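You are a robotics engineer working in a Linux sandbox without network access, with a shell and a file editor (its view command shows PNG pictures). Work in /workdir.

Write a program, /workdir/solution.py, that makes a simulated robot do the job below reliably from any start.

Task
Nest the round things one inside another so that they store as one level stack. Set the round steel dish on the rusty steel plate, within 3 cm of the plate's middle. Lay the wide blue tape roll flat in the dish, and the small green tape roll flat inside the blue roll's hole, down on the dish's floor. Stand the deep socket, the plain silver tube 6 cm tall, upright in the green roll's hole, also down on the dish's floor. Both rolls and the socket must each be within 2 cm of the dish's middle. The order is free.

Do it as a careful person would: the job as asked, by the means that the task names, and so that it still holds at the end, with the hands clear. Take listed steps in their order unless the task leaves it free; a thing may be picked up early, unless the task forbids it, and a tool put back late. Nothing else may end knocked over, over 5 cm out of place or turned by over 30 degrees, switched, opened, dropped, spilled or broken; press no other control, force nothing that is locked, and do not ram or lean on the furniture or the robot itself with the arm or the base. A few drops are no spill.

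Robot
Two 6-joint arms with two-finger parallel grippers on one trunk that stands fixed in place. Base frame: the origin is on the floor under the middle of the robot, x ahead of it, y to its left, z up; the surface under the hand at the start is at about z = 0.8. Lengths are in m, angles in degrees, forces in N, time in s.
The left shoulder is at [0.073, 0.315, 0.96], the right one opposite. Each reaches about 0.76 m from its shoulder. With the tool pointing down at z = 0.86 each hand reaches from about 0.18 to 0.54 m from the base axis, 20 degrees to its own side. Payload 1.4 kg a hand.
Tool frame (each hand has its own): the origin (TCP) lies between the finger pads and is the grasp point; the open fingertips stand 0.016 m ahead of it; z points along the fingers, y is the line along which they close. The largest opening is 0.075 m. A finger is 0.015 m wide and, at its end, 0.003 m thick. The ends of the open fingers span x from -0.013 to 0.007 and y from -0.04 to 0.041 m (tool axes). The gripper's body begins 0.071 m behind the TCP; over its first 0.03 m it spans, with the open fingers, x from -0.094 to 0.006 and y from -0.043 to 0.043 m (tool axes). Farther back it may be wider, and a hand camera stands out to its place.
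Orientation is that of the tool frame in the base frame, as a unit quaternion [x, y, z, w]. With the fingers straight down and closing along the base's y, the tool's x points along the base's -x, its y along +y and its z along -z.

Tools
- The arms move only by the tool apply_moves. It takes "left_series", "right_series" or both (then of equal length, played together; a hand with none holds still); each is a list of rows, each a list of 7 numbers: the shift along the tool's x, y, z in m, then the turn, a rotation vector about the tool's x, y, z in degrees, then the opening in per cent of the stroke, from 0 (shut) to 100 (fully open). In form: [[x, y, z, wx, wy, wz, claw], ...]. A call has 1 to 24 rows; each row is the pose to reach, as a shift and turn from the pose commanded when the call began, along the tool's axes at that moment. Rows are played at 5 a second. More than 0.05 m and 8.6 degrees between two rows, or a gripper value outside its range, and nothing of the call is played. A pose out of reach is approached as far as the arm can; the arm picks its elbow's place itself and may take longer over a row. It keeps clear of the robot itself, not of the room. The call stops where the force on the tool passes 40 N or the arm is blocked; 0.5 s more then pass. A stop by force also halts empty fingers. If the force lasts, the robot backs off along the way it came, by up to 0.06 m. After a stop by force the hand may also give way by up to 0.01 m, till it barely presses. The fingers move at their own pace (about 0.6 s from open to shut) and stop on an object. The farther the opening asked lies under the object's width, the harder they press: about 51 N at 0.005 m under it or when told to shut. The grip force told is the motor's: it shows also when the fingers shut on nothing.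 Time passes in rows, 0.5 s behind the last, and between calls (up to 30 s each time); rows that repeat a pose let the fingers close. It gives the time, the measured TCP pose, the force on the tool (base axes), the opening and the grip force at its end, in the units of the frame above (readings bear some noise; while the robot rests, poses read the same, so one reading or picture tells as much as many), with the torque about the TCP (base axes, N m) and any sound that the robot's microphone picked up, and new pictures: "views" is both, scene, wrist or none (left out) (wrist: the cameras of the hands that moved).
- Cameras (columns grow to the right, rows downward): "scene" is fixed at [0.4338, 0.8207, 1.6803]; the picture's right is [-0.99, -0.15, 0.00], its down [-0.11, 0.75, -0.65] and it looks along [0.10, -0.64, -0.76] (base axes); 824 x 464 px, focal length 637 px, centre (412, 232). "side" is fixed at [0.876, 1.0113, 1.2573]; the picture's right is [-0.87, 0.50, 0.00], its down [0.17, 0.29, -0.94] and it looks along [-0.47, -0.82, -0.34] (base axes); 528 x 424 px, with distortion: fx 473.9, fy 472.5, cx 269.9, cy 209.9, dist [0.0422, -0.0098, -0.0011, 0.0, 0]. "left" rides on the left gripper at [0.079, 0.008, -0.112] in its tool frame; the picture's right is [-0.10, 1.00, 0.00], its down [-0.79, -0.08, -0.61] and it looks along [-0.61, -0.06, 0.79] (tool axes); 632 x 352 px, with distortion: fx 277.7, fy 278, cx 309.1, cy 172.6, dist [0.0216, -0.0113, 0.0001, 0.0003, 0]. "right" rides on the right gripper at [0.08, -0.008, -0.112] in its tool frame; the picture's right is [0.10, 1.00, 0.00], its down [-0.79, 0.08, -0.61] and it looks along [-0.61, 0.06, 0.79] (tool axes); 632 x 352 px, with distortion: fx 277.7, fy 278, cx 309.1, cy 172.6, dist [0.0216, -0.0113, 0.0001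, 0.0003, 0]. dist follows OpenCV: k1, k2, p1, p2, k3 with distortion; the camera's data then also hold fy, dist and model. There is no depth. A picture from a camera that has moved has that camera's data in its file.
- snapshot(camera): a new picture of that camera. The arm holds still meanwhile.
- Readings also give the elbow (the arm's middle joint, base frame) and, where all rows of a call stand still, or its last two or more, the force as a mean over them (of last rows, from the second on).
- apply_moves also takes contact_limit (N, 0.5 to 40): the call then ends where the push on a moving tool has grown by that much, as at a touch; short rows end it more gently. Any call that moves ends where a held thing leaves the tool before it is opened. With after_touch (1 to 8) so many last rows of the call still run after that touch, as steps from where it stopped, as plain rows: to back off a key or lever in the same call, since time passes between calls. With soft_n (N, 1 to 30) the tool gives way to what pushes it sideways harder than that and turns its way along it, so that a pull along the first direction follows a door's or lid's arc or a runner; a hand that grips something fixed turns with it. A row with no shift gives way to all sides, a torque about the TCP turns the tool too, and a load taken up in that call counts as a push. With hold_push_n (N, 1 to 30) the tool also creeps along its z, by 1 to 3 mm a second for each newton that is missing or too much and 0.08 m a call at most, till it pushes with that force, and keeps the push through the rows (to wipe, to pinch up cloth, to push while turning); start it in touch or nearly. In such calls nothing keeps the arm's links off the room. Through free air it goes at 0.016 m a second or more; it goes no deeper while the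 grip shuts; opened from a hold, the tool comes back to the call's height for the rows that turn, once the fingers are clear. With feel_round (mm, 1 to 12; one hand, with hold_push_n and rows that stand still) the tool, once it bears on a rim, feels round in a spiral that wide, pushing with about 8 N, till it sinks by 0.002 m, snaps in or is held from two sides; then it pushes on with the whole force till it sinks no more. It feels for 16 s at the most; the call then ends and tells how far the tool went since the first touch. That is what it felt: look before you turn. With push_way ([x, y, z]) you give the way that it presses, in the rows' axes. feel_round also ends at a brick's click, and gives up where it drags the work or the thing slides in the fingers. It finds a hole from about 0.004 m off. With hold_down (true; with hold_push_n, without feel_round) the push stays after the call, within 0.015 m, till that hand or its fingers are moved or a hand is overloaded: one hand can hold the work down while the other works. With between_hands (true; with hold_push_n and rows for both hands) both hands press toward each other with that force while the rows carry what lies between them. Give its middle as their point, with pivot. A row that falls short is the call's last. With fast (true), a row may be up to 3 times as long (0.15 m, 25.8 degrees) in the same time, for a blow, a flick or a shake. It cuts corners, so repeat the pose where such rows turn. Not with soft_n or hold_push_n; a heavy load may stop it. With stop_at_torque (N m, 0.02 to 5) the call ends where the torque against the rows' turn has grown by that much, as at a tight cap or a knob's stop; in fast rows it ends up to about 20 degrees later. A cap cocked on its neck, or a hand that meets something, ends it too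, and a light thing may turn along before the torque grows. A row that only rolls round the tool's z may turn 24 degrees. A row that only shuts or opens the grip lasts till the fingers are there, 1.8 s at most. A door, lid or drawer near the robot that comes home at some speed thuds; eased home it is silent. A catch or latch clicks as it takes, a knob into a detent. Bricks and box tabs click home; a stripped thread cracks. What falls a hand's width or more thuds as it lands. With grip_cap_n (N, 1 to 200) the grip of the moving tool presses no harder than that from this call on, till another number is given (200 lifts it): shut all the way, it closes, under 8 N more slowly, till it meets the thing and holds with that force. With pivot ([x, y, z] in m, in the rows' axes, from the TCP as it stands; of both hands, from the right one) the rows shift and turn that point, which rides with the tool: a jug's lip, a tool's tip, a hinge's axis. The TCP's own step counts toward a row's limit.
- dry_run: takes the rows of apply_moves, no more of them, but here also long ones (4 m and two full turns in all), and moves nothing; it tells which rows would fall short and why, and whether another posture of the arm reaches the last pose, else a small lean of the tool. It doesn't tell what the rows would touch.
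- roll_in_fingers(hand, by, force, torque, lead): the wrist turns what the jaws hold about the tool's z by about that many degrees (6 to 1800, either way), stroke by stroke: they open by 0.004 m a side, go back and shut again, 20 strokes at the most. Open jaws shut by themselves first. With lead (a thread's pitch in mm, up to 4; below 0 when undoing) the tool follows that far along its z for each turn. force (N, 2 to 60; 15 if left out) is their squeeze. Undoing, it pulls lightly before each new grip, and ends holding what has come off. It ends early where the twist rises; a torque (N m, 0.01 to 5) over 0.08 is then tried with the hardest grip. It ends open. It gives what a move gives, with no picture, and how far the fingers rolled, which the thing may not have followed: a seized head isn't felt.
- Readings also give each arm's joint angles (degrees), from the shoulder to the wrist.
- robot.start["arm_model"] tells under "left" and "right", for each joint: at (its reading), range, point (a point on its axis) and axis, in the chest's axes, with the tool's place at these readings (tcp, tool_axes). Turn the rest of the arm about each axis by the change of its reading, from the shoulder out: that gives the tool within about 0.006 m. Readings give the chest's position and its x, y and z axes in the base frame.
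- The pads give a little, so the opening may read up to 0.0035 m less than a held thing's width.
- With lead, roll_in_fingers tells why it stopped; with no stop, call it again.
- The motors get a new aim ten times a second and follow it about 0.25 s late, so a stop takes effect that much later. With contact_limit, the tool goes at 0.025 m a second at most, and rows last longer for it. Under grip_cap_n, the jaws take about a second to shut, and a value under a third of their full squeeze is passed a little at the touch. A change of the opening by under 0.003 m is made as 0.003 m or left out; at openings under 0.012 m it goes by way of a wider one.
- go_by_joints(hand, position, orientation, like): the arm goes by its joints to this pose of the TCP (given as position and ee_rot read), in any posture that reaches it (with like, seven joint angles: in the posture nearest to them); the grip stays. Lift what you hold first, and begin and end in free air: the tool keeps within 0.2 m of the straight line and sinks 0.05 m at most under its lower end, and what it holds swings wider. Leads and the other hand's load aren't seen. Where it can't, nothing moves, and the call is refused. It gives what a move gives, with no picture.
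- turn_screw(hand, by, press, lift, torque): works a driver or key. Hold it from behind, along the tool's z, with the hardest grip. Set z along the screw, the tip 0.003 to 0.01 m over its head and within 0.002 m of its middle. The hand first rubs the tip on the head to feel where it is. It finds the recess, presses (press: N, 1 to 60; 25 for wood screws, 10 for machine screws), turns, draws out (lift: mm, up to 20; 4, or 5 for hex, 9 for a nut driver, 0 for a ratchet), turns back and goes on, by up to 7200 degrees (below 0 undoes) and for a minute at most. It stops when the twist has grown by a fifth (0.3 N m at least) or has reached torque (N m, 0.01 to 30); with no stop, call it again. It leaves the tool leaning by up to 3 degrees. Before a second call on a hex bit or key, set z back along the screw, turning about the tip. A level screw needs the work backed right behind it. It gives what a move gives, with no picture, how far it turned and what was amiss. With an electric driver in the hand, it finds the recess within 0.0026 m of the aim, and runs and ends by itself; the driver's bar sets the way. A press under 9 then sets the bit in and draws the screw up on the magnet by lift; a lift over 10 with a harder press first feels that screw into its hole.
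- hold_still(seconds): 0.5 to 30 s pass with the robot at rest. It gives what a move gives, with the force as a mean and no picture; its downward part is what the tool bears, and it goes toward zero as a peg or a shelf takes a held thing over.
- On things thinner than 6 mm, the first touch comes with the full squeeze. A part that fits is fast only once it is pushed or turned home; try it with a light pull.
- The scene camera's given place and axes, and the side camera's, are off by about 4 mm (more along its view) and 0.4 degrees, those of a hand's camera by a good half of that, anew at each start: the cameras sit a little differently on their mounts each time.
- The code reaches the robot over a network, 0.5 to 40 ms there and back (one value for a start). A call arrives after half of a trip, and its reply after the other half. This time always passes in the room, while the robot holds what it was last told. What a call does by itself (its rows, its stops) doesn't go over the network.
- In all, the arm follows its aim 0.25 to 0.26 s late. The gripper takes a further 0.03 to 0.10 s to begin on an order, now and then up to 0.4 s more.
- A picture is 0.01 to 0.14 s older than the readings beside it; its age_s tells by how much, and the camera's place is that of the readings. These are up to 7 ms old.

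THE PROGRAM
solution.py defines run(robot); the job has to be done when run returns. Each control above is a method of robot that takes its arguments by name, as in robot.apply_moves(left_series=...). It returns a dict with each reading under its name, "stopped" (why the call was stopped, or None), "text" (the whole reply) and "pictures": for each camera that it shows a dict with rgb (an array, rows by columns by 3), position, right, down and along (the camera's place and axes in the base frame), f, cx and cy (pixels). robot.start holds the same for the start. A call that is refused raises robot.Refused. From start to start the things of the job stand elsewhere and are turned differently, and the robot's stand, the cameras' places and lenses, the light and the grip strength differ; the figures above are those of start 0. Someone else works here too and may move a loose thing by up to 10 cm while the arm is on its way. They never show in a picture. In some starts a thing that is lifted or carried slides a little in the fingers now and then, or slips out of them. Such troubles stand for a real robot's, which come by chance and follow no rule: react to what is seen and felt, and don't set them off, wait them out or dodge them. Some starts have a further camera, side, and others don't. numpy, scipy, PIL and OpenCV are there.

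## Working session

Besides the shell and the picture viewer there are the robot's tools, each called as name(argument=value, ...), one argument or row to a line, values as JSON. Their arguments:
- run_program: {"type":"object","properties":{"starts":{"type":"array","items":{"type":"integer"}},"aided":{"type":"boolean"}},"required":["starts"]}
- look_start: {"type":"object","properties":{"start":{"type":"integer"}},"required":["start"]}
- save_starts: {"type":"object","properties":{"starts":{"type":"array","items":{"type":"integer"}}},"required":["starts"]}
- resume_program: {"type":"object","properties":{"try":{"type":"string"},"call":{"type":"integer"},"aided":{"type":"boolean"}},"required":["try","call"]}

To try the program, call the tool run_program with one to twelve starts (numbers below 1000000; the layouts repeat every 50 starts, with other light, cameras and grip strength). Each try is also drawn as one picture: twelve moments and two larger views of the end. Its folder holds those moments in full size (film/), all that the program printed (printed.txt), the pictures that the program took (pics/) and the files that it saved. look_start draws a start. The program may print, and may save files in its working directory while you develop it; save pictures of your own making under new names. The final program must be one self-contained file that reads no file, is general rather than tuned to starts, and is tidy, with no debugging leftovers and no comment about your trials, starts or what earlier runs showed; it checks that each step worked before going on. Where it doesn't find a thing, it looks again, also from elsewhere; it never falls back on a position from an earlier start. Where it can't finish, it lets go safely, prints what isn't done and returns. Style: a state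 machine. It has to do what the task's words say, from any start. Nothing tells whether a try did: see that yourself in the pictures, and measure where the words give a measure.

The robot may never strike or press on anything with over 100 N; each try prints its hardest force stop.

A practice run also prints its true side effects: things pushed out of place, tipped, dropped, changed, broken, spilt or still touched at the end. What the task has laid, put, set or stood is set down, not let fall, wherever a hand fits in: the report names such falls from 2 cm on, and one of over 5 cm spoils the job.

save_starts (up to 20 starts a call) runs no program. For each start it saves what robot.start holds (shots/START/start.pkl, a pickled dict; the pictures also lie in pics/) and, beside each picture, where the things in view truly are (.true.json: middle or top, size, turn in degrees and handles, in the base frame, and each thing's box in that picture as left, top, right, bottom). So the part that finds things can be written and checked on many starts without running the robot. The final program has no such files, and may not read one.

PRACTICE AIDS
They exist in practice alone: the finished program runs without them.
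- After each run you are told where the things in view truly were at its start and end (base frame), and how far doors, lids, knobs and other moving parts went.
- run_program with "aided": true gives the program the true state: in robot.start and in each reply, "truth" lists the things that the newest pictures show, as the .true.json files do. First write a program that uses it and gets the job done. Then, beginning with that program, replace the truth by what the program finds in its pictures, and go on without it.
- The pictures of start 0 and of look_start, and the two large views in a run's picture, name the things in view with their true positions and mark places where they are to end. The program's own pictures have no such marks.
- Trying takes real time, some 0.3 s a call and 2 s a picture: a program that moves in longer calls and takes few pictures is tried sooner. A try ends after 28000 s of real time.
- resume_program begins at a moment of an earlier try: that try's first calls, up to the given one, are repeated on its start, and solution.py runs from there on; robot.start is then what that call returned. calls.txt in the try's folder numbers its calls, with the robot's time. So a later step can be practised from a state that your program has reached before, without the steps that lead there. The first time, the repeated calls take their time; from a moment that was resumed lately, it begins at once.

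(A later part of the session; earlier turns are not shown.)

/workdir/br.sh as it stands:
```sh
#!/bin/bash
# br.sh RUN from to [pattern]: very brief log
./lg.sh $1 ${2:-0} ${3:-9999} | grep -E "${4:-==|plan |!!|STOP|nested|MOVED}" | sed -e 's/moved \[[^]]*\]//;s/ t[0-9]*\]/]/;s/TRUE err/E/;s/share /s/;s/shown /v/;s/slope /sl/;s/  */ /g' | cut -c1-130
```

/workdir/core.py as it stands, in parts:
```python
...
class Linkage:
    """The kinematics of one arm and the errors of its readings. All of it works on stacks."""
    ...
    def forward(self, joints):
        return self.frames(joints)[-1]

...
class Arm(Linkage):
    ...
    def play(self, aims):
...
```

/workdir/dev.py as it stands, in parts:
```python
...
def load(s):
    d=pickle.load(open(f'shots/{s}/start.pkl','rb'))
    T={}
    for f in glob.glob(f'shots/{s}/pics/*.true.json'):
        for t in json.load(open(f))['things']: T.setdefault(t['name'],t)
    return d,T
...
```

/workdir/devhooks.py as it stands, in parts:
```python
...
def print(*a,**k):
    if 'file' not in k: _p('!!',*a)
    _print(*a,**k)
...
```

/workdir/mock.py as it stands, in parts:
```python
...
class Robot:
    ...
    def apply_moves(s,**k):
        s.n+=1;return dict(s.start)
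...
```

```bash
cd /workdir; cat lg.sh; ls runs/023_start130/pics | head -50; python3 -c "
from PIL import Image
im=Image.open('runs/023_start130/film/06_189s.png');print(im.size)
"; grep -n "t18[0-9]\|t2[0-3][0-9]" runs/023_start130/log.txt | grep == 
```

```text
#!/bin/bash
# lg.sh RUN_startS [from] [to]: brief log (no search fits with poor share)
f=/workdir/runs/$1/log.txt
awk -v a=${2:-0} -v b=${3:-99999} '{n=substr($1,2)+0; if(n>=a&&n<=b)print}' $f | sed -e 's/ r[0-9]*\]/]/' -e 's/  */ /g' -e 's/\[ /[/g' -e 's/steel //;s/rusty //;s/ roll//' | cut -c1-190
000_left.json
000_left.png
000_right.json
000_right.png
000_scene.json
000_scene.png
000_side.json
000_side.png
006_scene.json
006_scene.png
007_right.json
007_right.png
011_right.json
011_right.png
014_right.json
014_right.png
016_right.json
016_right.png
019_right.json
019_right.png
021_right.json
021_right.png
024_right.json
024_right.png
026_right.json
026_right.png
029_right.json
029_right.png
035_left.json
035_left.png
037_left.json
037_left.png
040_left.json
040_left.png
043_left.json
043_left.png
045_left.json
045_left.png
048_left.json
048_left.png
050_left.json
050_left.png
053_left.json
053_left.png
056_left.json
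056_left.png
059_left.json
059_left.png
061_left.json
061_left.png
(640, 400)
92:[112 t207 r190] == RECOVER green roll
95:[115 t212 r198] == RECOVER green roll
97:[118 t216 r200] == CHECK green roll
103:[120 t221 r203] == CHOOSE green roll
104:[120 t221 r203] == PLAN green roll
108:[122 t225 r205] == GRASP green roll
```

View /workdir/runs/023_start130/film.png

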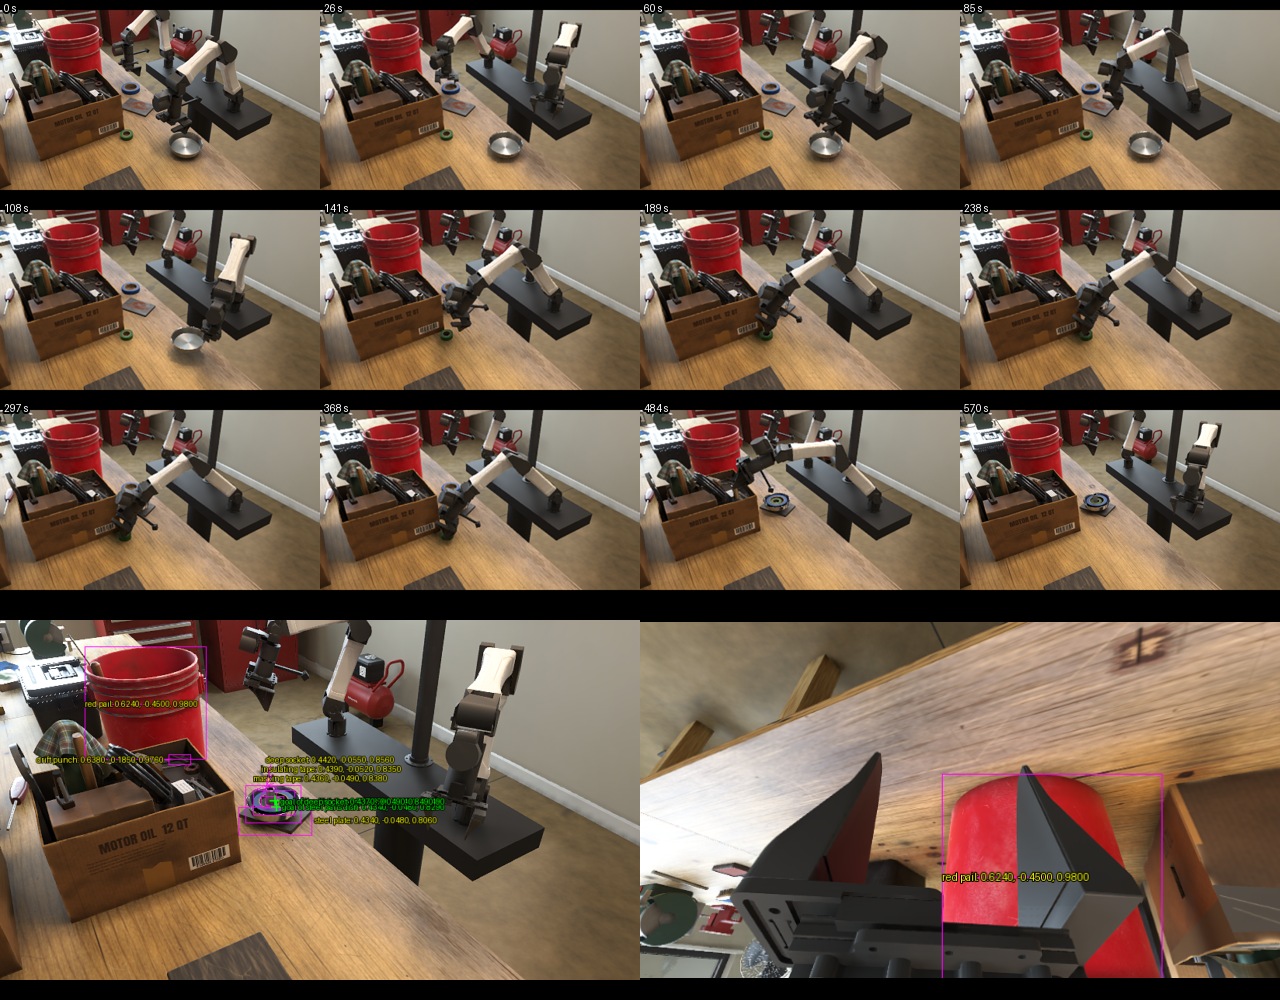

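```bash
cd /workdir; python3 -c "
from PIL import Image
o=Image.new('RGB',(1400,700))
for k,n in enumerate(['06_189s','09_368s']):
    im=Image.open('runs/023_start130/film/%s.png'%n).crop((170,90,400,320)).resize((700,700),Image.LANCZOS).point(lambda v:int(255*(v/255)**.65));o.paste(im,(700*k,0))
o.save('v/a.png')
"
```

```text
(no output)
```

View /workdir/v/a.png

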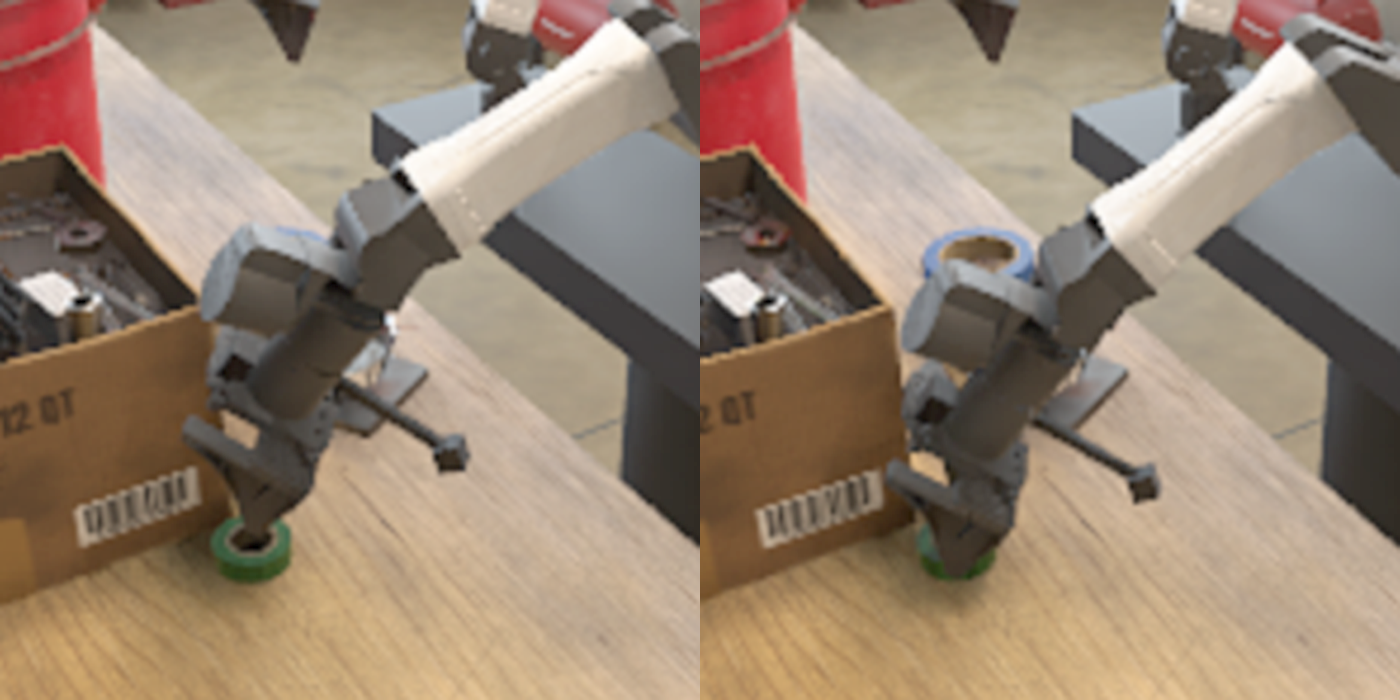

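```bash
cd /workdir; cat > sg.py <<'E'
import pickle,glob,numpy as np,core as C
np.set_printoptions(precision=1,suppress=True,linewidth=200)
by={}
for run in sorted(glob.glob('runs/02[1-9]_*')):
    P,_=pickle.load(open(run+'/play.pkl','rb'))
    hi=[(p['n'],p['load'],np.abs(p['sag']).max()) for p in P if np.abs(p['sag']).max()>2]
    if hi: print(run,[(n,l and l[:5],round(float(v),1)) for n,l,v in hi][:14])
    for p in P:
        if '130' not in run: by.setdefault(p['load'],[]).append(np.abs(p['sag']))
for k,v in by.items(): print(k,len(v),np.percentile(v,90,0),np.percentile(v,99,0),np.max(v,0))
E
python3 sg.py; ./br.sh 023_start5 0 999 "==|!!|STOP|plan " | head -40
```

```text
runs/021_start86 [(61, 'steel', 2.0), (63, 'steel', 2.0)]
runs/021_start87 [(70, 'steel', 2.0)]
[0] !! NOSIDE
[0] == SURVEY 
[40] == CHOOSE 
[40] == PLAN dish
[48] plan left cost 3.1 tilt 22 spot None q [-11.6 23.2 112.1 28.1 81.9 21.4]
[48] == GRASP dish
[57] == PLACE dish
[66] == SEEK dish
[68] == PLACE dish
[79] == CHECK dish
[81] == CHOOSE dish
[81] == PLAN green
[83] == DRAG green
[95] !! drag: the left arm is held back
[95] == RECOVER green
[97] == CHECK green
[101] == CHOOSE green
[101] == PLAN green
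[105] == DRAG green
[113] == CHOOSE green
[113] == PLAN green
[115] plan left cost 6.5 tilt 40 spot None q [15.5 50.2 76.4 16.8 92.1 -0.4]
[115] == GRASP green
[123] == PLACE green
[136] == CHECK green
[139] == CHOOSE green
[139] == PLAN blue
[143] plan right cost 3.0 tilt 15 spot None q [8.9 40.6 84.2 40.8 87.1 -3. ]
[143] == GRASP blue
[151] == PLACE blue
[164] == CHECK blue
[166] == CHOOSE blue
[166] == PLAN socket
[176] plan right cost 11.3 tilt 82 spot [381.5 250. ] q [25.2 56.3 48.9 -7. 88.8 2.9]
[176] == GRASP socket
[186] == PLACE socket
[197] == CHECK socket
[200] == CHOOSE socket
[200] == PLAN socket
[204] plan left cost 4.4 tilt 40 spot None q [9.7 0.2 145.2 -2.2 91.5 -1.1]Traceback (most recent call last):
  File "/workdir/sg.py", line 5, in <module>
    P,_=pickle.load(open(run+'/play.pkl','rb'))
                    ~~~~^^^^^^^^^^^^^^^^^^^^^^
FileNotFoundError: [Errno 2] No such file or directory: 'runs/022_start107/play.pkl'
```

```bash
cd /workdir; sed -i "s/runs\/02\[1-9\]_\*/runs\/02[13-9]_*/" sg.py; python3 sg.py; ./lg.sh 023_start5 81 98 | cut -c1-170; cat hb2.py; python3 hb2.py 023_start5 84 96
```

```text
runs/021_start86 [(61, 'steel', 2.0), (63, 'steel', 2.0)]
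runs/021_start87 [(70, 'steel', 2.0)]
runs/023_start0 [(62, 'steel', 2.4), (64, 'steel', 2.3), (65, 'steel', 2.3), (67, 'steel', 2.3), (69, 'steel', 2.3), (70, 'steel', 2.5)]
runs/023_start130 [(76, None, 3.0), (77, None, 3.0), (78, None, 3.0), (79, None, 3.0), (80, None, 3.0), (81, None, 3.0), (82, None, 3.0), (83, None, 3.0), (84, None, 3.0), (85, None, 3.0), (95, None, 3.0), (96, None, 3.0), (97, None, 3.0), (98, None, 3.0)]
runs/023_start25 [(65, 'steel', 2.1), (66, 'steel', 2.1), (68, 'steel', 2.1), (69, 'steel', 2.1), (70, 'steel', 2.1), (93, 'steel', 2.0), (95, 'steel', 2.0), (96, 'steel', 2.0), (98, 'steel', 2.1), (99, 'steel', 2.0), (103, 'steel', 2.1), (104, 'steel', 2.2), (105, 'steel', 2.3)]
runs/023_start5 [(66, 'steel', 2.0), (69, 'steel', 2.0), (71, 'steel', 2.1), (74, 'steel', 2.6), (93, None, 2.5)]
runs/023_start72 [(60, 'steel', 2.0), (61, 'steel', 2.1), (245, 'socke', 2.5), (247, 'socke', 3.0)]
runs/023_start9 [(56, 'steel', 2.0), (57, 'steel', 2.0), (60, 'steel', 2.0), (62, 'steel', 2.0), (64, 'steel', 2.0), (65, 'steel', 2.0)]
None 1925 [0.1 0.2 0.3 0.2 0.1 0.1] [0.1 0.4 0.8 0.6 0.1 0.2] [0.2 1.1 2.5 1.1 0.2 0.4]
steel dish 296 [0.1 1.1 0.7 1.7 1.9 0.4] [0.2 1.4 1.  2.3 2.1 0.5] [0.2 1.5 1.2 2.6 2.3 0.6]
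green roll 199 [0.1 0.3 0.4 0.4 0.1 0.1] [0.1 0.5 0.5 0.6 0.2 0.2] [0.1 0.5 0.6 0.7 0.2 0.2]
blue roll 198 [0.1 0.6 0.4 0.4 0.2 0.1] [0.1 0.8 0.5 0.8 0.3 0.2] [0.1 0.8 0.7 0.9 0.3 0.2]
socket 434 [0.1 0.5 0.4 1.4 0.1 0.1] [0.1 0.9 1.  1.8 0.3 0.2] [0.2 1.1 1.8 3.  0.3 0.2]
[81 t158] fit dish [81] at [501.3 -97.7 812.5] slope 1.0 share 0.69 shown 0.86 moved [-0.7 -4. 0.5] TRUE err [-4. -6.5 0.5] 0
[81 t158] fit dish [81] at [519.9 -101.3 801.3] slope 0.1 share 0.51 shown 0.88 moved [-2.9 1.3 1.3] TRUE err [14.9 -10.3 -10.7] 0
[81 t158] fit dish [81] at [474.9 -264.7 799.9] slope 0.1 share 0.57 shown 0.30 moved [0.1 -2.1 -0.1] TRUE err [-30.1 -173.8 -12.1] 0
[81 t158] fit dish [81] at [501.1 -96.6 814.6] slope 0.2 share 0.97 shown 0.89 moved [-2.8 2. 2.6] TRUE err [-3.9 -5.5 2.6] 0
[81 t158] fit dish [81] at [462.9 -254.8 812. ] slope 0.1 share 0.42 shown 0.29 moved [-1. -0.2 -0. ] TRUE err [-42. -163.8 -0. ] 0
[81 t158] fit dish [81] at [501.3 -97.8 812.3] slope 1.0 share 0.74 shown 0.86 moved [0.2 -1.2 0.3] TRUE err [-4. -6.5 0.3] 0
[81 t158] fit plate [81] at [500.7 -93.2 800. ] slope 0.0 share 0.31 shown 0.05 moved [-0.2 0.4 0. ] TRUE err [-0.3 -6.2 0. ] 0
[81 t158] nested ['dish']
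[81 t158] == CHOOSE dish
[81 t158] == PLAN green
[82 t163] travel left [674.6 99.6 924.8] tilt 41 dq [-0.1 -1. -0.3 -0.2 -0.2 -0. ]
[83 t163] fit green [83] at [761.1 110.5 798.6] slope 0.1 share 0.96 shown 1.00 moved [4.2 -6.5 -1.4] TRUE err [-0.9 -7.5 -0.9] 0
[83 t163] == DRAG green
[86 t178] travel left [753.1 114.4 839.7] tilt 57 dq [0.1 -0.5 2.2 -1. 0.1 0.3]
[87 t178] fit green [87] at [765.9 110.9 799.9] slope 0.2 share 0.92 shown 0.65 moved [4.8 0.3 -0.1] TRUE err [3.9 -7.1 0.4] 0
[92 t184] settled [761.5 115.2 833.5] err [0.4 0.1 4.3 -0. -0.3 -0.1]
[94 t188] MOVED green [762. 118. 809.] [692. 135. 809.] yaw -134.0 -135.0 tilt 0
[95 t189] !! drag: the left arm is held back
[95 t189] == RECOVER green
[96 t190] grip 0.008 width 0.0082
[97 t191] == CHECK green
import pickle,numpy as np,core as C,sys
np.set_printoptions(precision=2,suppress=True,linewidth=200)
P,_=pickle.load(open('runs/%s/play.pkl'%sys.argv[1],'rb'))
for p in P:
    if int(sys.argv[2])<=p['n']<=int(sys.argv[3]) and 'q1' in p:
        L=C.Linkage(p['side'])
        print(p['n'],len(p['aims']),'q1',p['q1'][1:4],'dq',(p['q1']-p['q0'])[1:4],'daim',(p['aims'][-1]-p['a0'])[1:4],'aim-q',(p['aims'][-1]-p['q1'])[1:4],'sag',p['sag'][1:4],'z %.1f'%(L.forward(p['q1'])[2,3]*1000))
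84 22 q1 [71.68 35.23 24.84] dq [ 5.   -1.28 -8.68] daim [ 5.22 -1.96 -8.11] aim-q [ 0.48 -0.05 -0.03] sag [0.07 0.43 0.1 ] z 842.6
85 22 q1 [77.73 36.25 13.54] dq [  6.04   1.02 -11.3 ] daim [  6.74  -0.21 -10.43] aim-q [ 1.17 -1.29  0.84] sag [0.01 0.42 0.13] z 828.9
87 4 q1 [84.01 25.29 17.34] dq [  6.28 -10.96   3.8 ] daim [ 4.91 -8.72  2.72] aim-q [-0.2   0.95 -0.24] sag [ 0.13 -0.82  0.53] z 824.0
88 3 q1 [81.8  29.96 15.26] dq [-2.21  4.67 -2.08] daim [-1.8   2.18 -0.95] aim-q [ 0.21 -1.54  0.9 ] sag [-0.31  0.46  0.09] z 822.1
89 3 q1 [84.9  24.54 18.85] dq [ 3.11 -5.43  3.59] daim [ 1.93 -2.35  0.97] aim-q [-0.96  1.54 -1.72] sag [ 0.26 -0.98  0.56] z 813.6
90 4 q1 [83.   26.34 16.71] dq [-1.91  1.81 -2.14] daim [-2.42  2.71 -2.  ] aim-q [-1.48  2.44 -1.58] sag [-0.8   0.83 -0.94] z 830.7
91 4 q1 [82.51 27.73 16.38] dq [-0.48  1.39 -0.33] daim [ 0.    0.55 -0.1 ] aim-q [-1.    1.61 -1.35] sag [-0.8   1.37 -1.04] z 826.9
92 5 q1 [85.77 25.06 15.1 ] dq [ 3.26 -2.66 -1.28] daim [ 3.33 -1.34 -1.61] aim-q [-0.92  2.93 -1.68] sag [-0.8   1.32 -1.06] z 811.9
93 11 q1 [ 59.68  75.46 -17.48] dq [-26.09  50.4  -32.57] daim [-23.49  47.43 -23.56] aim-q [ 1.68 -0.03  7.34] sag [-1.09  2.49 -1.15] z 856.7
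95 3 q1 [ 59.66  75.94 -17.49] dq [ 0.04 -1.22 -0.21] daim [0. 0. 0.] aim-q [ 0.02 -0.48  0.01] sag [0. 0. 0.] z 853.4
```

```bash
cd /workdir; sed -n 88,100p runs/023_start5/calls.txt | cut -c1-700; ls runs/023_start5/film runs/023_start5/pics | grep -E "_[0-9]+s|^0(8|9)" | tr '\n' ' '; python3 - <<'E'
import pickle,numpy as np,core as C
np.set_printoptions(precision=1,suppress=True,linewidth=200)
P,_=pickle.load(open('/workdir/runs/023_start5/play.pkl','rb'));L=C.Linkage('left')
for p in P:
    if p['n'] in(92,93):
        print(p['q0'],p['q1'])
        for a in p['aims']: print(a,L.forward(a)[:3,3]*1000)
E
grep -a "furniture\|cal " runs/023_start5/log.txt
```

```text
88 179.3 s apply_moves
89 180.4 s apply_moves
90 181.5 s apply_moves
91 182.8 s apply_moves
92 184.2 s apply_moves
93 185.7 s apply_moves
94 188.4 s apply_moves
95 189.2 s go_by_joints
96 190.5 s apply_moves
97 191.2 s go_by_joints
98 196.2 s apply_moves
99 201.2 s apply_moves
100 206.1 s apply_moves
00_0s.png 01_20s.png 02_41s.png 03_75s.png 04_110s.png 05_131s.png 06_168s.png 07_201s.png 08_249s.png 09_314s.png 10_374s.png 11_448s.png 082_left.json 082_left.png 086_left.json 086_left.png 089_left.json 089_left.png 091_left.json 091_left.png 095_left.json 095_left.png [  14.1   82.5   27.7   16.4   74.1 -102.5] [  14.1   85.8   25.1   15.1   74.1 -102.6]
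[  14.    82.3   29.3   14.7   74.  -102.7] [772.2 117.7 822.7]
[  14.    83.5   29.3   14.1   74.  -102.7] [770.5 118.2 809.4]
[  14.    84.4   28.5   13.6   74.  -102.7] [771.9 117.8 806.4]
[  14.    84.9   28.    13.4   74.  -102.7] [772.9 117.6 806.2]
[  14.    84.9   28.    13.4   74.  -102.7] [772.9 117.6 806.2]
[  14.1   85.8   25.1   15.1   74.1 -102.6] [  14.1   59.7   75.5  -17.5   74.1 -103.3]
[  14.    82.8   31.4   11.9   74.  -102.7] [771.5 117.9 810.7]
[  14.    79.1   38.2    8.5   74.  -102.7] [766.6 119.1 814.9]
[  14.    75.5   45.6    4.8   74.  -102.7] [758.6 121.1 814.4]
[  14.    72.2   52.5    1.3   74.  -102.7] [749.1 123.5 813.7]
[  14.    69.2   58.8   -1.8   74.  -102.7] [739.  126.  812.9]
[  14.    66.6   64.3   -4.6   74.  -102.7] [728.9 128.5 812. ]
[  14.    64.4   68.9   -6.9   74.  -102.7] [719.7 130.8 811.2]
[  14.    62.8   72.3   -8.6   74.  -102.7] [712.2 132.7 810.6]
[  14.    61.7   74.6   -9.7   74.  -102.4] [707. 134. 810.]
[  14.    61.4   75.4  -10.1   74.  -102.3] [705.1 134.5 809.8]
[  14.    61.4   75.4  -10.1   74.  -102.3] [705.1 134.5 809.8]
[22 t43 r48] cal right views 8 bias [-0.  -0.2  0.2 -0.9  1.6 -2.9] mount [ 0.2 -0.2 -0.1] edge 329
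[40 t84 r84] cal left views 8 bias [ 0.  -0.1 -0.1 -3.5 -1.7  0.9] mount [-1.5 -4.8 -0.7] edge 329
[40 t84 r84] furniture {'cardboard box': array([ 819., -111.]), 'plank': array([809., 739.]), 'red pail': array([ 664., -504.])}
```

```bash
cd /workdir; python3 -c "
from PIL import Image
o=Image.new('RGB',(1280,760))
for k,n in enumerate(['06_168s','07_201s']):
    o.paste(Image.open('runs/023_start5/film/%s.png'%n),(640*k,0))
for k,n in enumerate(['082_left','086_left']):
    o.paste(Image.open('runs/023_start5/pics/%s.png'%n),(640*k,400))
o.save('v/a.png')
"; ./lg.sh 023_start5 100 116 | grep -v "fit dish\|fit plate"| cut -c1-170;python3 hb2.py 023_start5 105 113
```

```text
[100 t206] travel left [464.6 -73.4 924.5] tilt 30 dq [-0. -0.1 -0.1 0. -0.1 -0.1]
[101 t206] nested ['dish']
[101 t206] == CHOOSE green
[101 t206] == PLAN green
[102 t210] travel left [635.3 110.3 953.4] tilt 40 dq [-0.1 -0.5 0.7 -0.3 -0.2 -0.1]
[103 t210] fit green [103] at [756.1 117.9 800. ] slope 0.0 share 0.04 shown 1.00 moved [-9.8 7.1 0. ] TRUE err [63.1 -16.1 0.5] 0
[103 t210] fit green [103] at [691.7 127.8 799.2] slope 0.1 share 0.97 shown 0.85 moved [0.7 -0.2 -0.8] TRUE err [-1.3 -6.2 -0.3] 0
[104 t212] travel left [633.8 136.6 880.2] tilt 40 dq [0.1 0.3 0.2 -0.2 0.2 0.3]
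[105 t212] fit green [105] at [692. 131.2 798.6] slope 0.0 share 0.97 shown 1.00 moved [0.3 3.4 -1.4] TRUE err [-1. -2.8 -0.9] 0
[105 t212] == DRAG green
[106 t215] travel left [687.3 131.1 853. ] tilt 42 dq [-0.1 -0.2 -0.4 0.9 -0.1 0.3]
[107 t215] fit green [107] at [693.5 127.8 799.1] slope 0.1 share 0.97 shown 1.00 moved [1.6 -3.4 -0.9] TRUE err [0.5 -6.2 -0.4] 0
[108 t216] settled [689.9 127.3 836.6] err [0.3 0.4 0. -0.1 -0.2 -0.1]
[110 t219] MOVED green [693. 134. 809.] [666. 140. 809.] yaw -135.0 -136.0 tilt 0
[111 t221] MOVED green [666. 140. 809.] [637. 146. 809.] yaw -136.0 -138.0 tilt 0
[112 t223] MOVED green [637. 146. 809.] [607. 153. 809.] yaw -138.0 -138.0 tilt 0
[113 t225] settled [597.2 152.1 855.6] err [-0.2 -0.5 -3. 0.1 0. -0. ]
[113 t225] == CHOOSE green
[113 t225] == PLAN green
[114 t228] travel left [562.3 150.2 899.2] tilt 20 dq [0.1 0.1 -0.2 0. 0.3 0. ]
[115 t228] fit green [115] at [606.6 150.5 799.3] slope 0.0 share 0.96 shown 1.00 moved [9.7 -3.2 -0.7] TRUE err [-0.4 -2.5 -0.2] 0
[115 t228] plan left cost 6.5 tilt 40 spot None q [15.5 50.2 76.4 16.8 92.1 -0.4]
[115 t228] == GRASP green
105 9 q1 [68.2  38.21 35.37] dq [ 14.67 -23.81   5.32] daim [ 14.69 -24.19   4.79] aim-q [ 0.82 -0.14 -0.67] sag [-0.02 -0.09 -0.02] z 843.4
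107 5 q1 [69.86 38.94 32.47] dq [ 1.66  0.73 -2.9 ] daim [ 1.76  0.78 -2.33] aim-q [ 0.92 -0.08 -0.1 ] sag [ 0.02  0.01 -0.38] z 826.9
108 4 q1 [70.97 40.02 29.94] dq [ 1.11  1.08 -2.53] daim [ 0.92  1.79 -2.67] aim-q [ 0.72  0.63 -0.24] sag [ 0.07 -0.12 -0.25] z 813.3
109 7 q1 [59.8  63.07 18.37] dq [-11.18  23.05 -11.57] daim [-12.75  22.63 -11.09] aim-q [-0.85  0.2   0.25] sag [ 0.07 -0.05 -0.18] z 808.4
110 7 q1 [51.82 78.23 11.02] dq [-7.98 15.16 -7.34] daim [-8.12 15.75 -7.62] aim-q [-0.99  0.79 -0.02] sag [ 0.07 -0.05 -0.18] z 810.0
111 7 q1 [45.01 91.05  4.75] dq [-6.81 12.82 -6.27] daim [-6.58 12.52 -5.92] aim-q [-0.77  0.49  0.32] sag [ 0.07 -0.05 -0.18] z 811.0
112 7 q1 [42.15 87.72 11.72] dq [-2.86 -3.34  6.97] daim [-3.   -4.5   7.11] aim-q [-0.91 -0.68  0.47] sag [ 0.07 -0.05 -0.18] z 842.0
113 10 q1 [49.67 55.58 59.1 ] dq [  7.51 -32.13  47.38] daim [  9.03 -31.78  47.05] aim-q [ 0.61 -0.32  0.14] sag [-0.01 -0.09 -0.08] z 892.8
```

View /workdir/v/a.png

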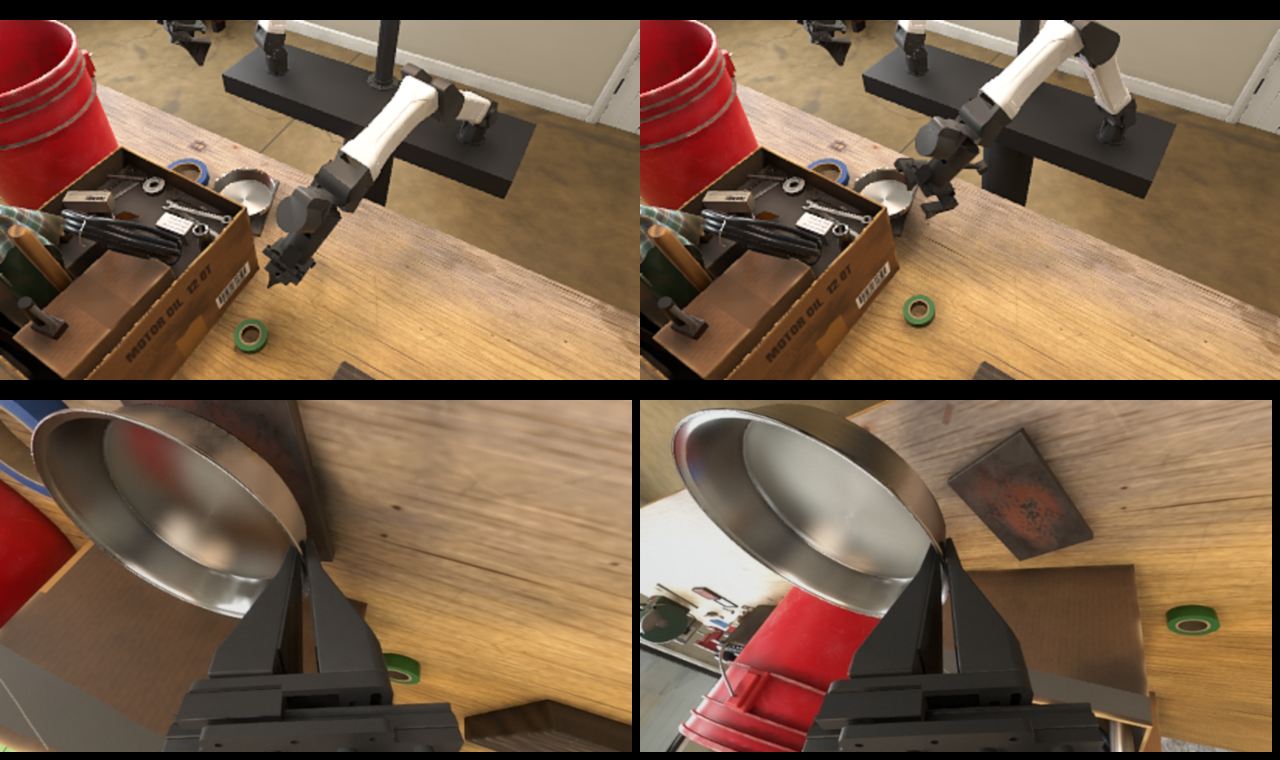

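```bash
cd /workdir; cat > solution.py <<'E'
def run(robot):
    s=robot.start
    print(s['text'][:900])
    for c in ('scene','side','left'):
        try: robot.snapshot(camera=c)
        except Exception as e: print(e)
    print(robot.hold_still(seconds=1.5)['text'][:900])
    print(robot.apply_moves(left_series=[[0,0,0,0,0,0,0]]*3)['text'][:900])
E
```

```text
(no output)
```

resume_program(
  try="023_start5",
  call=94,
  aided=true,
)

```text
start 5: the program ran to its end; ended at 192 s after 5 calls; force stops 0; side effects: none; picture: runs/024_start5/film.png
truly, at the start (base frame, m): steel parts dish middle [0.47, 0.282, 0.821], turned 149.0 degrees; steel plate middle [0.501, -0.087, 0.806], turned -160.0 degrees; masking tape middle [0.515, -0.269, 0.812], turned -164.0 degrees; insulating tape middle [0.762, 0.118, 0.809], turned -134.0 degrees; deep socket middle [0.718, 0.015, 0.994], turned -90.0 degrees; drift punch middle [0.675, -0.228, 0.976], turned -70.0 degrees; ball bearing race middle [0.66, -0.168, 0.97], turned -90.0 degrees; rusty 11 mm combination wrench middle [0.718, -0.245, 0.968], turned -2.0 degrees; 9 mm combination wrench middle [0.713, -0.215, 0.968], turned -10.0 degrees; red pail middle [0.674, -0.5, 0.98], turned -90.0 degrees; rusty 11 mm combination wrench middle [0.653, -0.048, 0.968], turned -88.0 degrees; steel case lid middle [0.717, -0.118, 0.961], turned to -0.0 degrees (shut 0.0, open 100.0); spark plug box middle [0.757, -0.229, 0.986], turned -60.0 degrees; 3/8 in combination wrench middle [0.67, -0.049, 0.975], turned -76.0 degrees; 10 mm combination wrench middle [0.685, -0.039, 0.968], turned -94.0 degrees; rivet tin middle [0.72, -0.05, 0.982], turned -82.0 degrees
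truly, at the end (base frame, m): steel parts dish middle [0.505, -0.091, 0.833], turned 133.0 degrees; steel plate middle [0.501, -0.087, 0.806], turned -160.0 degrees; masking tape middle [0.515, -0.269, 0.812], turned -164.0 degrees; insulating tape middle [0.694, 0.134, 0.809], turned -135.0 degrees; deep socket middle [0.718, 0.015, 0.994], turned -90.0 degrees; 10 mm combination wrench middle [0.685, -0.039, 0.968], turned -94.0 degrees; rusty 11 mm combination wrench middle [0.653, -0.048, 0.968], turned -88.0 degrees; 3/8 in combination wrench middle [0.67, -0.049, 0.975], turned -76.0 degrees; rivet tin middle [0.72, -0.05, 0.982], turned -82.0 degrees; filter box middle [0.896, -0.019, 0.921], turned -90.0 degrees; steel case lid middle [0.717, -0.118, 0.961], turned to -0.0 degrees (shut 0.0, open 100.0); low cardboard box middle [0.825, -0.118, 0.904], turned -90.0 degrees; ball pein hammer middle [0.904, -0.093, 0.98], turned -90.0 degrees; tied cable coil middle [0.8, -0.065, 1.048], turned -81.0 degrees; orange lot tag middle [0.763, -0.121, 1.015], its own corners [[0.772, -0.083, 1.067], [0.725, -0.139, 0.966], [0.754, -0.16, 0.964], [0.803, -0.101, 1.063]], 72% lying open; ball bearing race middle [0.66, -0.168, 0.97], turned -90.0 degrees
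truly, parts that move: steel case lid turns from 0 (shut) to 100 (open) degrees: -0 at the start, -0 to -0 on the way, -0 at the end
t: 188.4
left_position: [0.7237, 0.1282, 0.8569]
left_ee_rot: [0.761, 0.379, 0.275, 0.448]
left_contact_force: [-5.3, 1.3, 4.0]
left_torque: [-0.05, 0.0, -0.03]
left_width: 0.0
left_grip_force: 40.0
left_joint angles: [14.1, 59.7, 0.0, 75.4, -17.5, 74.1, -103.3]
left_elbow: [0.2999, 0.239, 1.0931]
right_position: [0.2604, -0.4152, 0.978]
right_ee_rot: [0.254, 0.951, -0.048, 0.169]
right_contact_force: [0.6, -0.1, 1.2]
right_torque: [0.03, 0.0, -0.04]
right_width: 0.0751
right_grip_force: 0.1
right_joint angles: [-29.7, -18.2, 0.0, 120.1, 57.9, 90.3, 0.1]
right_elbow: [0.0061, -0.2691, 1.211]
left joints allow a turn about the tool's z of: [10.0, -220.0]
chest position: [-0.0001, -0.0, 0.9602]
chest axes: [[1.0, 0.0, 0.0001], [0.0, 1.0, 0.0], [-0.0001, 0.0, 1.0]]
t: 190.4
left_position: [0.7062, 0.1324, 0.8217]
left_ee_rot: [0.783, 0.405, 0.231, 0.412]
left_contact_force: [-10.2, 2.1, 3.8]
left_mean force: [-9.97, 2.02, 3.3]
left_torque: [0.03, -0.11, -0.06]
left_width: 0.0
left_grip_force: 40.0
left_joint angles: [14.1, 60.1, 0.0, 76.3, -11.2, 74.0, -102.9]
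left_elbow: [0.3011, 0.2389, 1.091]
right_position: [0.2604, -0.4152, 0.978]
right_ee_rot: [0.254, 0.951, -0.048, 0.169]
right_contact_force: [0.7, 0.5, 0.2]
right_mean force: [0.82, -0.01, 0.26]
right_torque: [0.01, 0.03, -0.05]
right_width: 0.0751
right_grip_force: 0.0
right_joint angles: [-29.7, -18.2, 0.0, 120.1, 57.9, 90.3, 0.1]
right_elbow: [0.0061, -0.2691, 1.211]
chest position: [0.0, -0.0, 0.9602]
chest axes: [[1.0, 0.0, 0.0], [0.0, 1.0, 0.0], [0.0, 0.0, 1.0]]
t: 191.6
left_position: [0.7062, 0.1325, 0.8217]
left_ee_rot: [0.783, 0.405, 0.231, 0.412]
left_contact_force: [-9.4, 1.8, 2.6]
left_mean force: [-10.07, 2.3, 2.97]
left_torque: [0.0, -0.13, -0.02]
left_width: 0.0
left_grip_force: 40.6
left_joint angles: [14.1, 60.1, 0.0, 76.3, -11.2, 74.0, -102.9]
left_elbow: [0.3011, 0.2389, 1.091]
right_position: [0.2604, -0.4152, 0.978]
right_ee_rot: [0.254, 0.951, -0.048, 0.169]
right_contact_force: [0.7, -0.7, 0.3]
right_mean force: [0.86, -0.17, 0.26]
right_torque: [-0.01, 0.02, -0.01]
right_width: 0.0751
right_grip_force: 0.1
right_joint angles: [-29.7, -18.2, 0.0, 120.1, 57.9, 90.3, 0.1]
right_elbow: [0.0061, -0.2691, 1.211]
left joints allow a turn about the tool's z of: [10.0, -220.0]
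chest position: [0.0, -0.0, 0.9602]
chest axes: [[1.0, 0.0, 0.0], [0.0, 1.0, 0.0], [0.0, 0.0, 1.0]]
```

```bash
cd /workdir; ls runs/024_start5/pics | tail; python3 -c "
from PIL import Image;import glob
o=Image.new('RGB',(1400,640))
f=sorted(glob.glob('runs/024_start5/pics/*_side.png'))[-1];o.paste(Image.open(f).resize((792,636)),(0,0))
f=sorted(glob.glob('runs/024_start5/pics/*_left.png'))[-1];o.paste(Image.open(f),(792,0))
o.save('v/a.png')
"
```

```text
119_scene.json
119_scene.png
120_side.json
120_side.png
121_left.json
121_left.png
```

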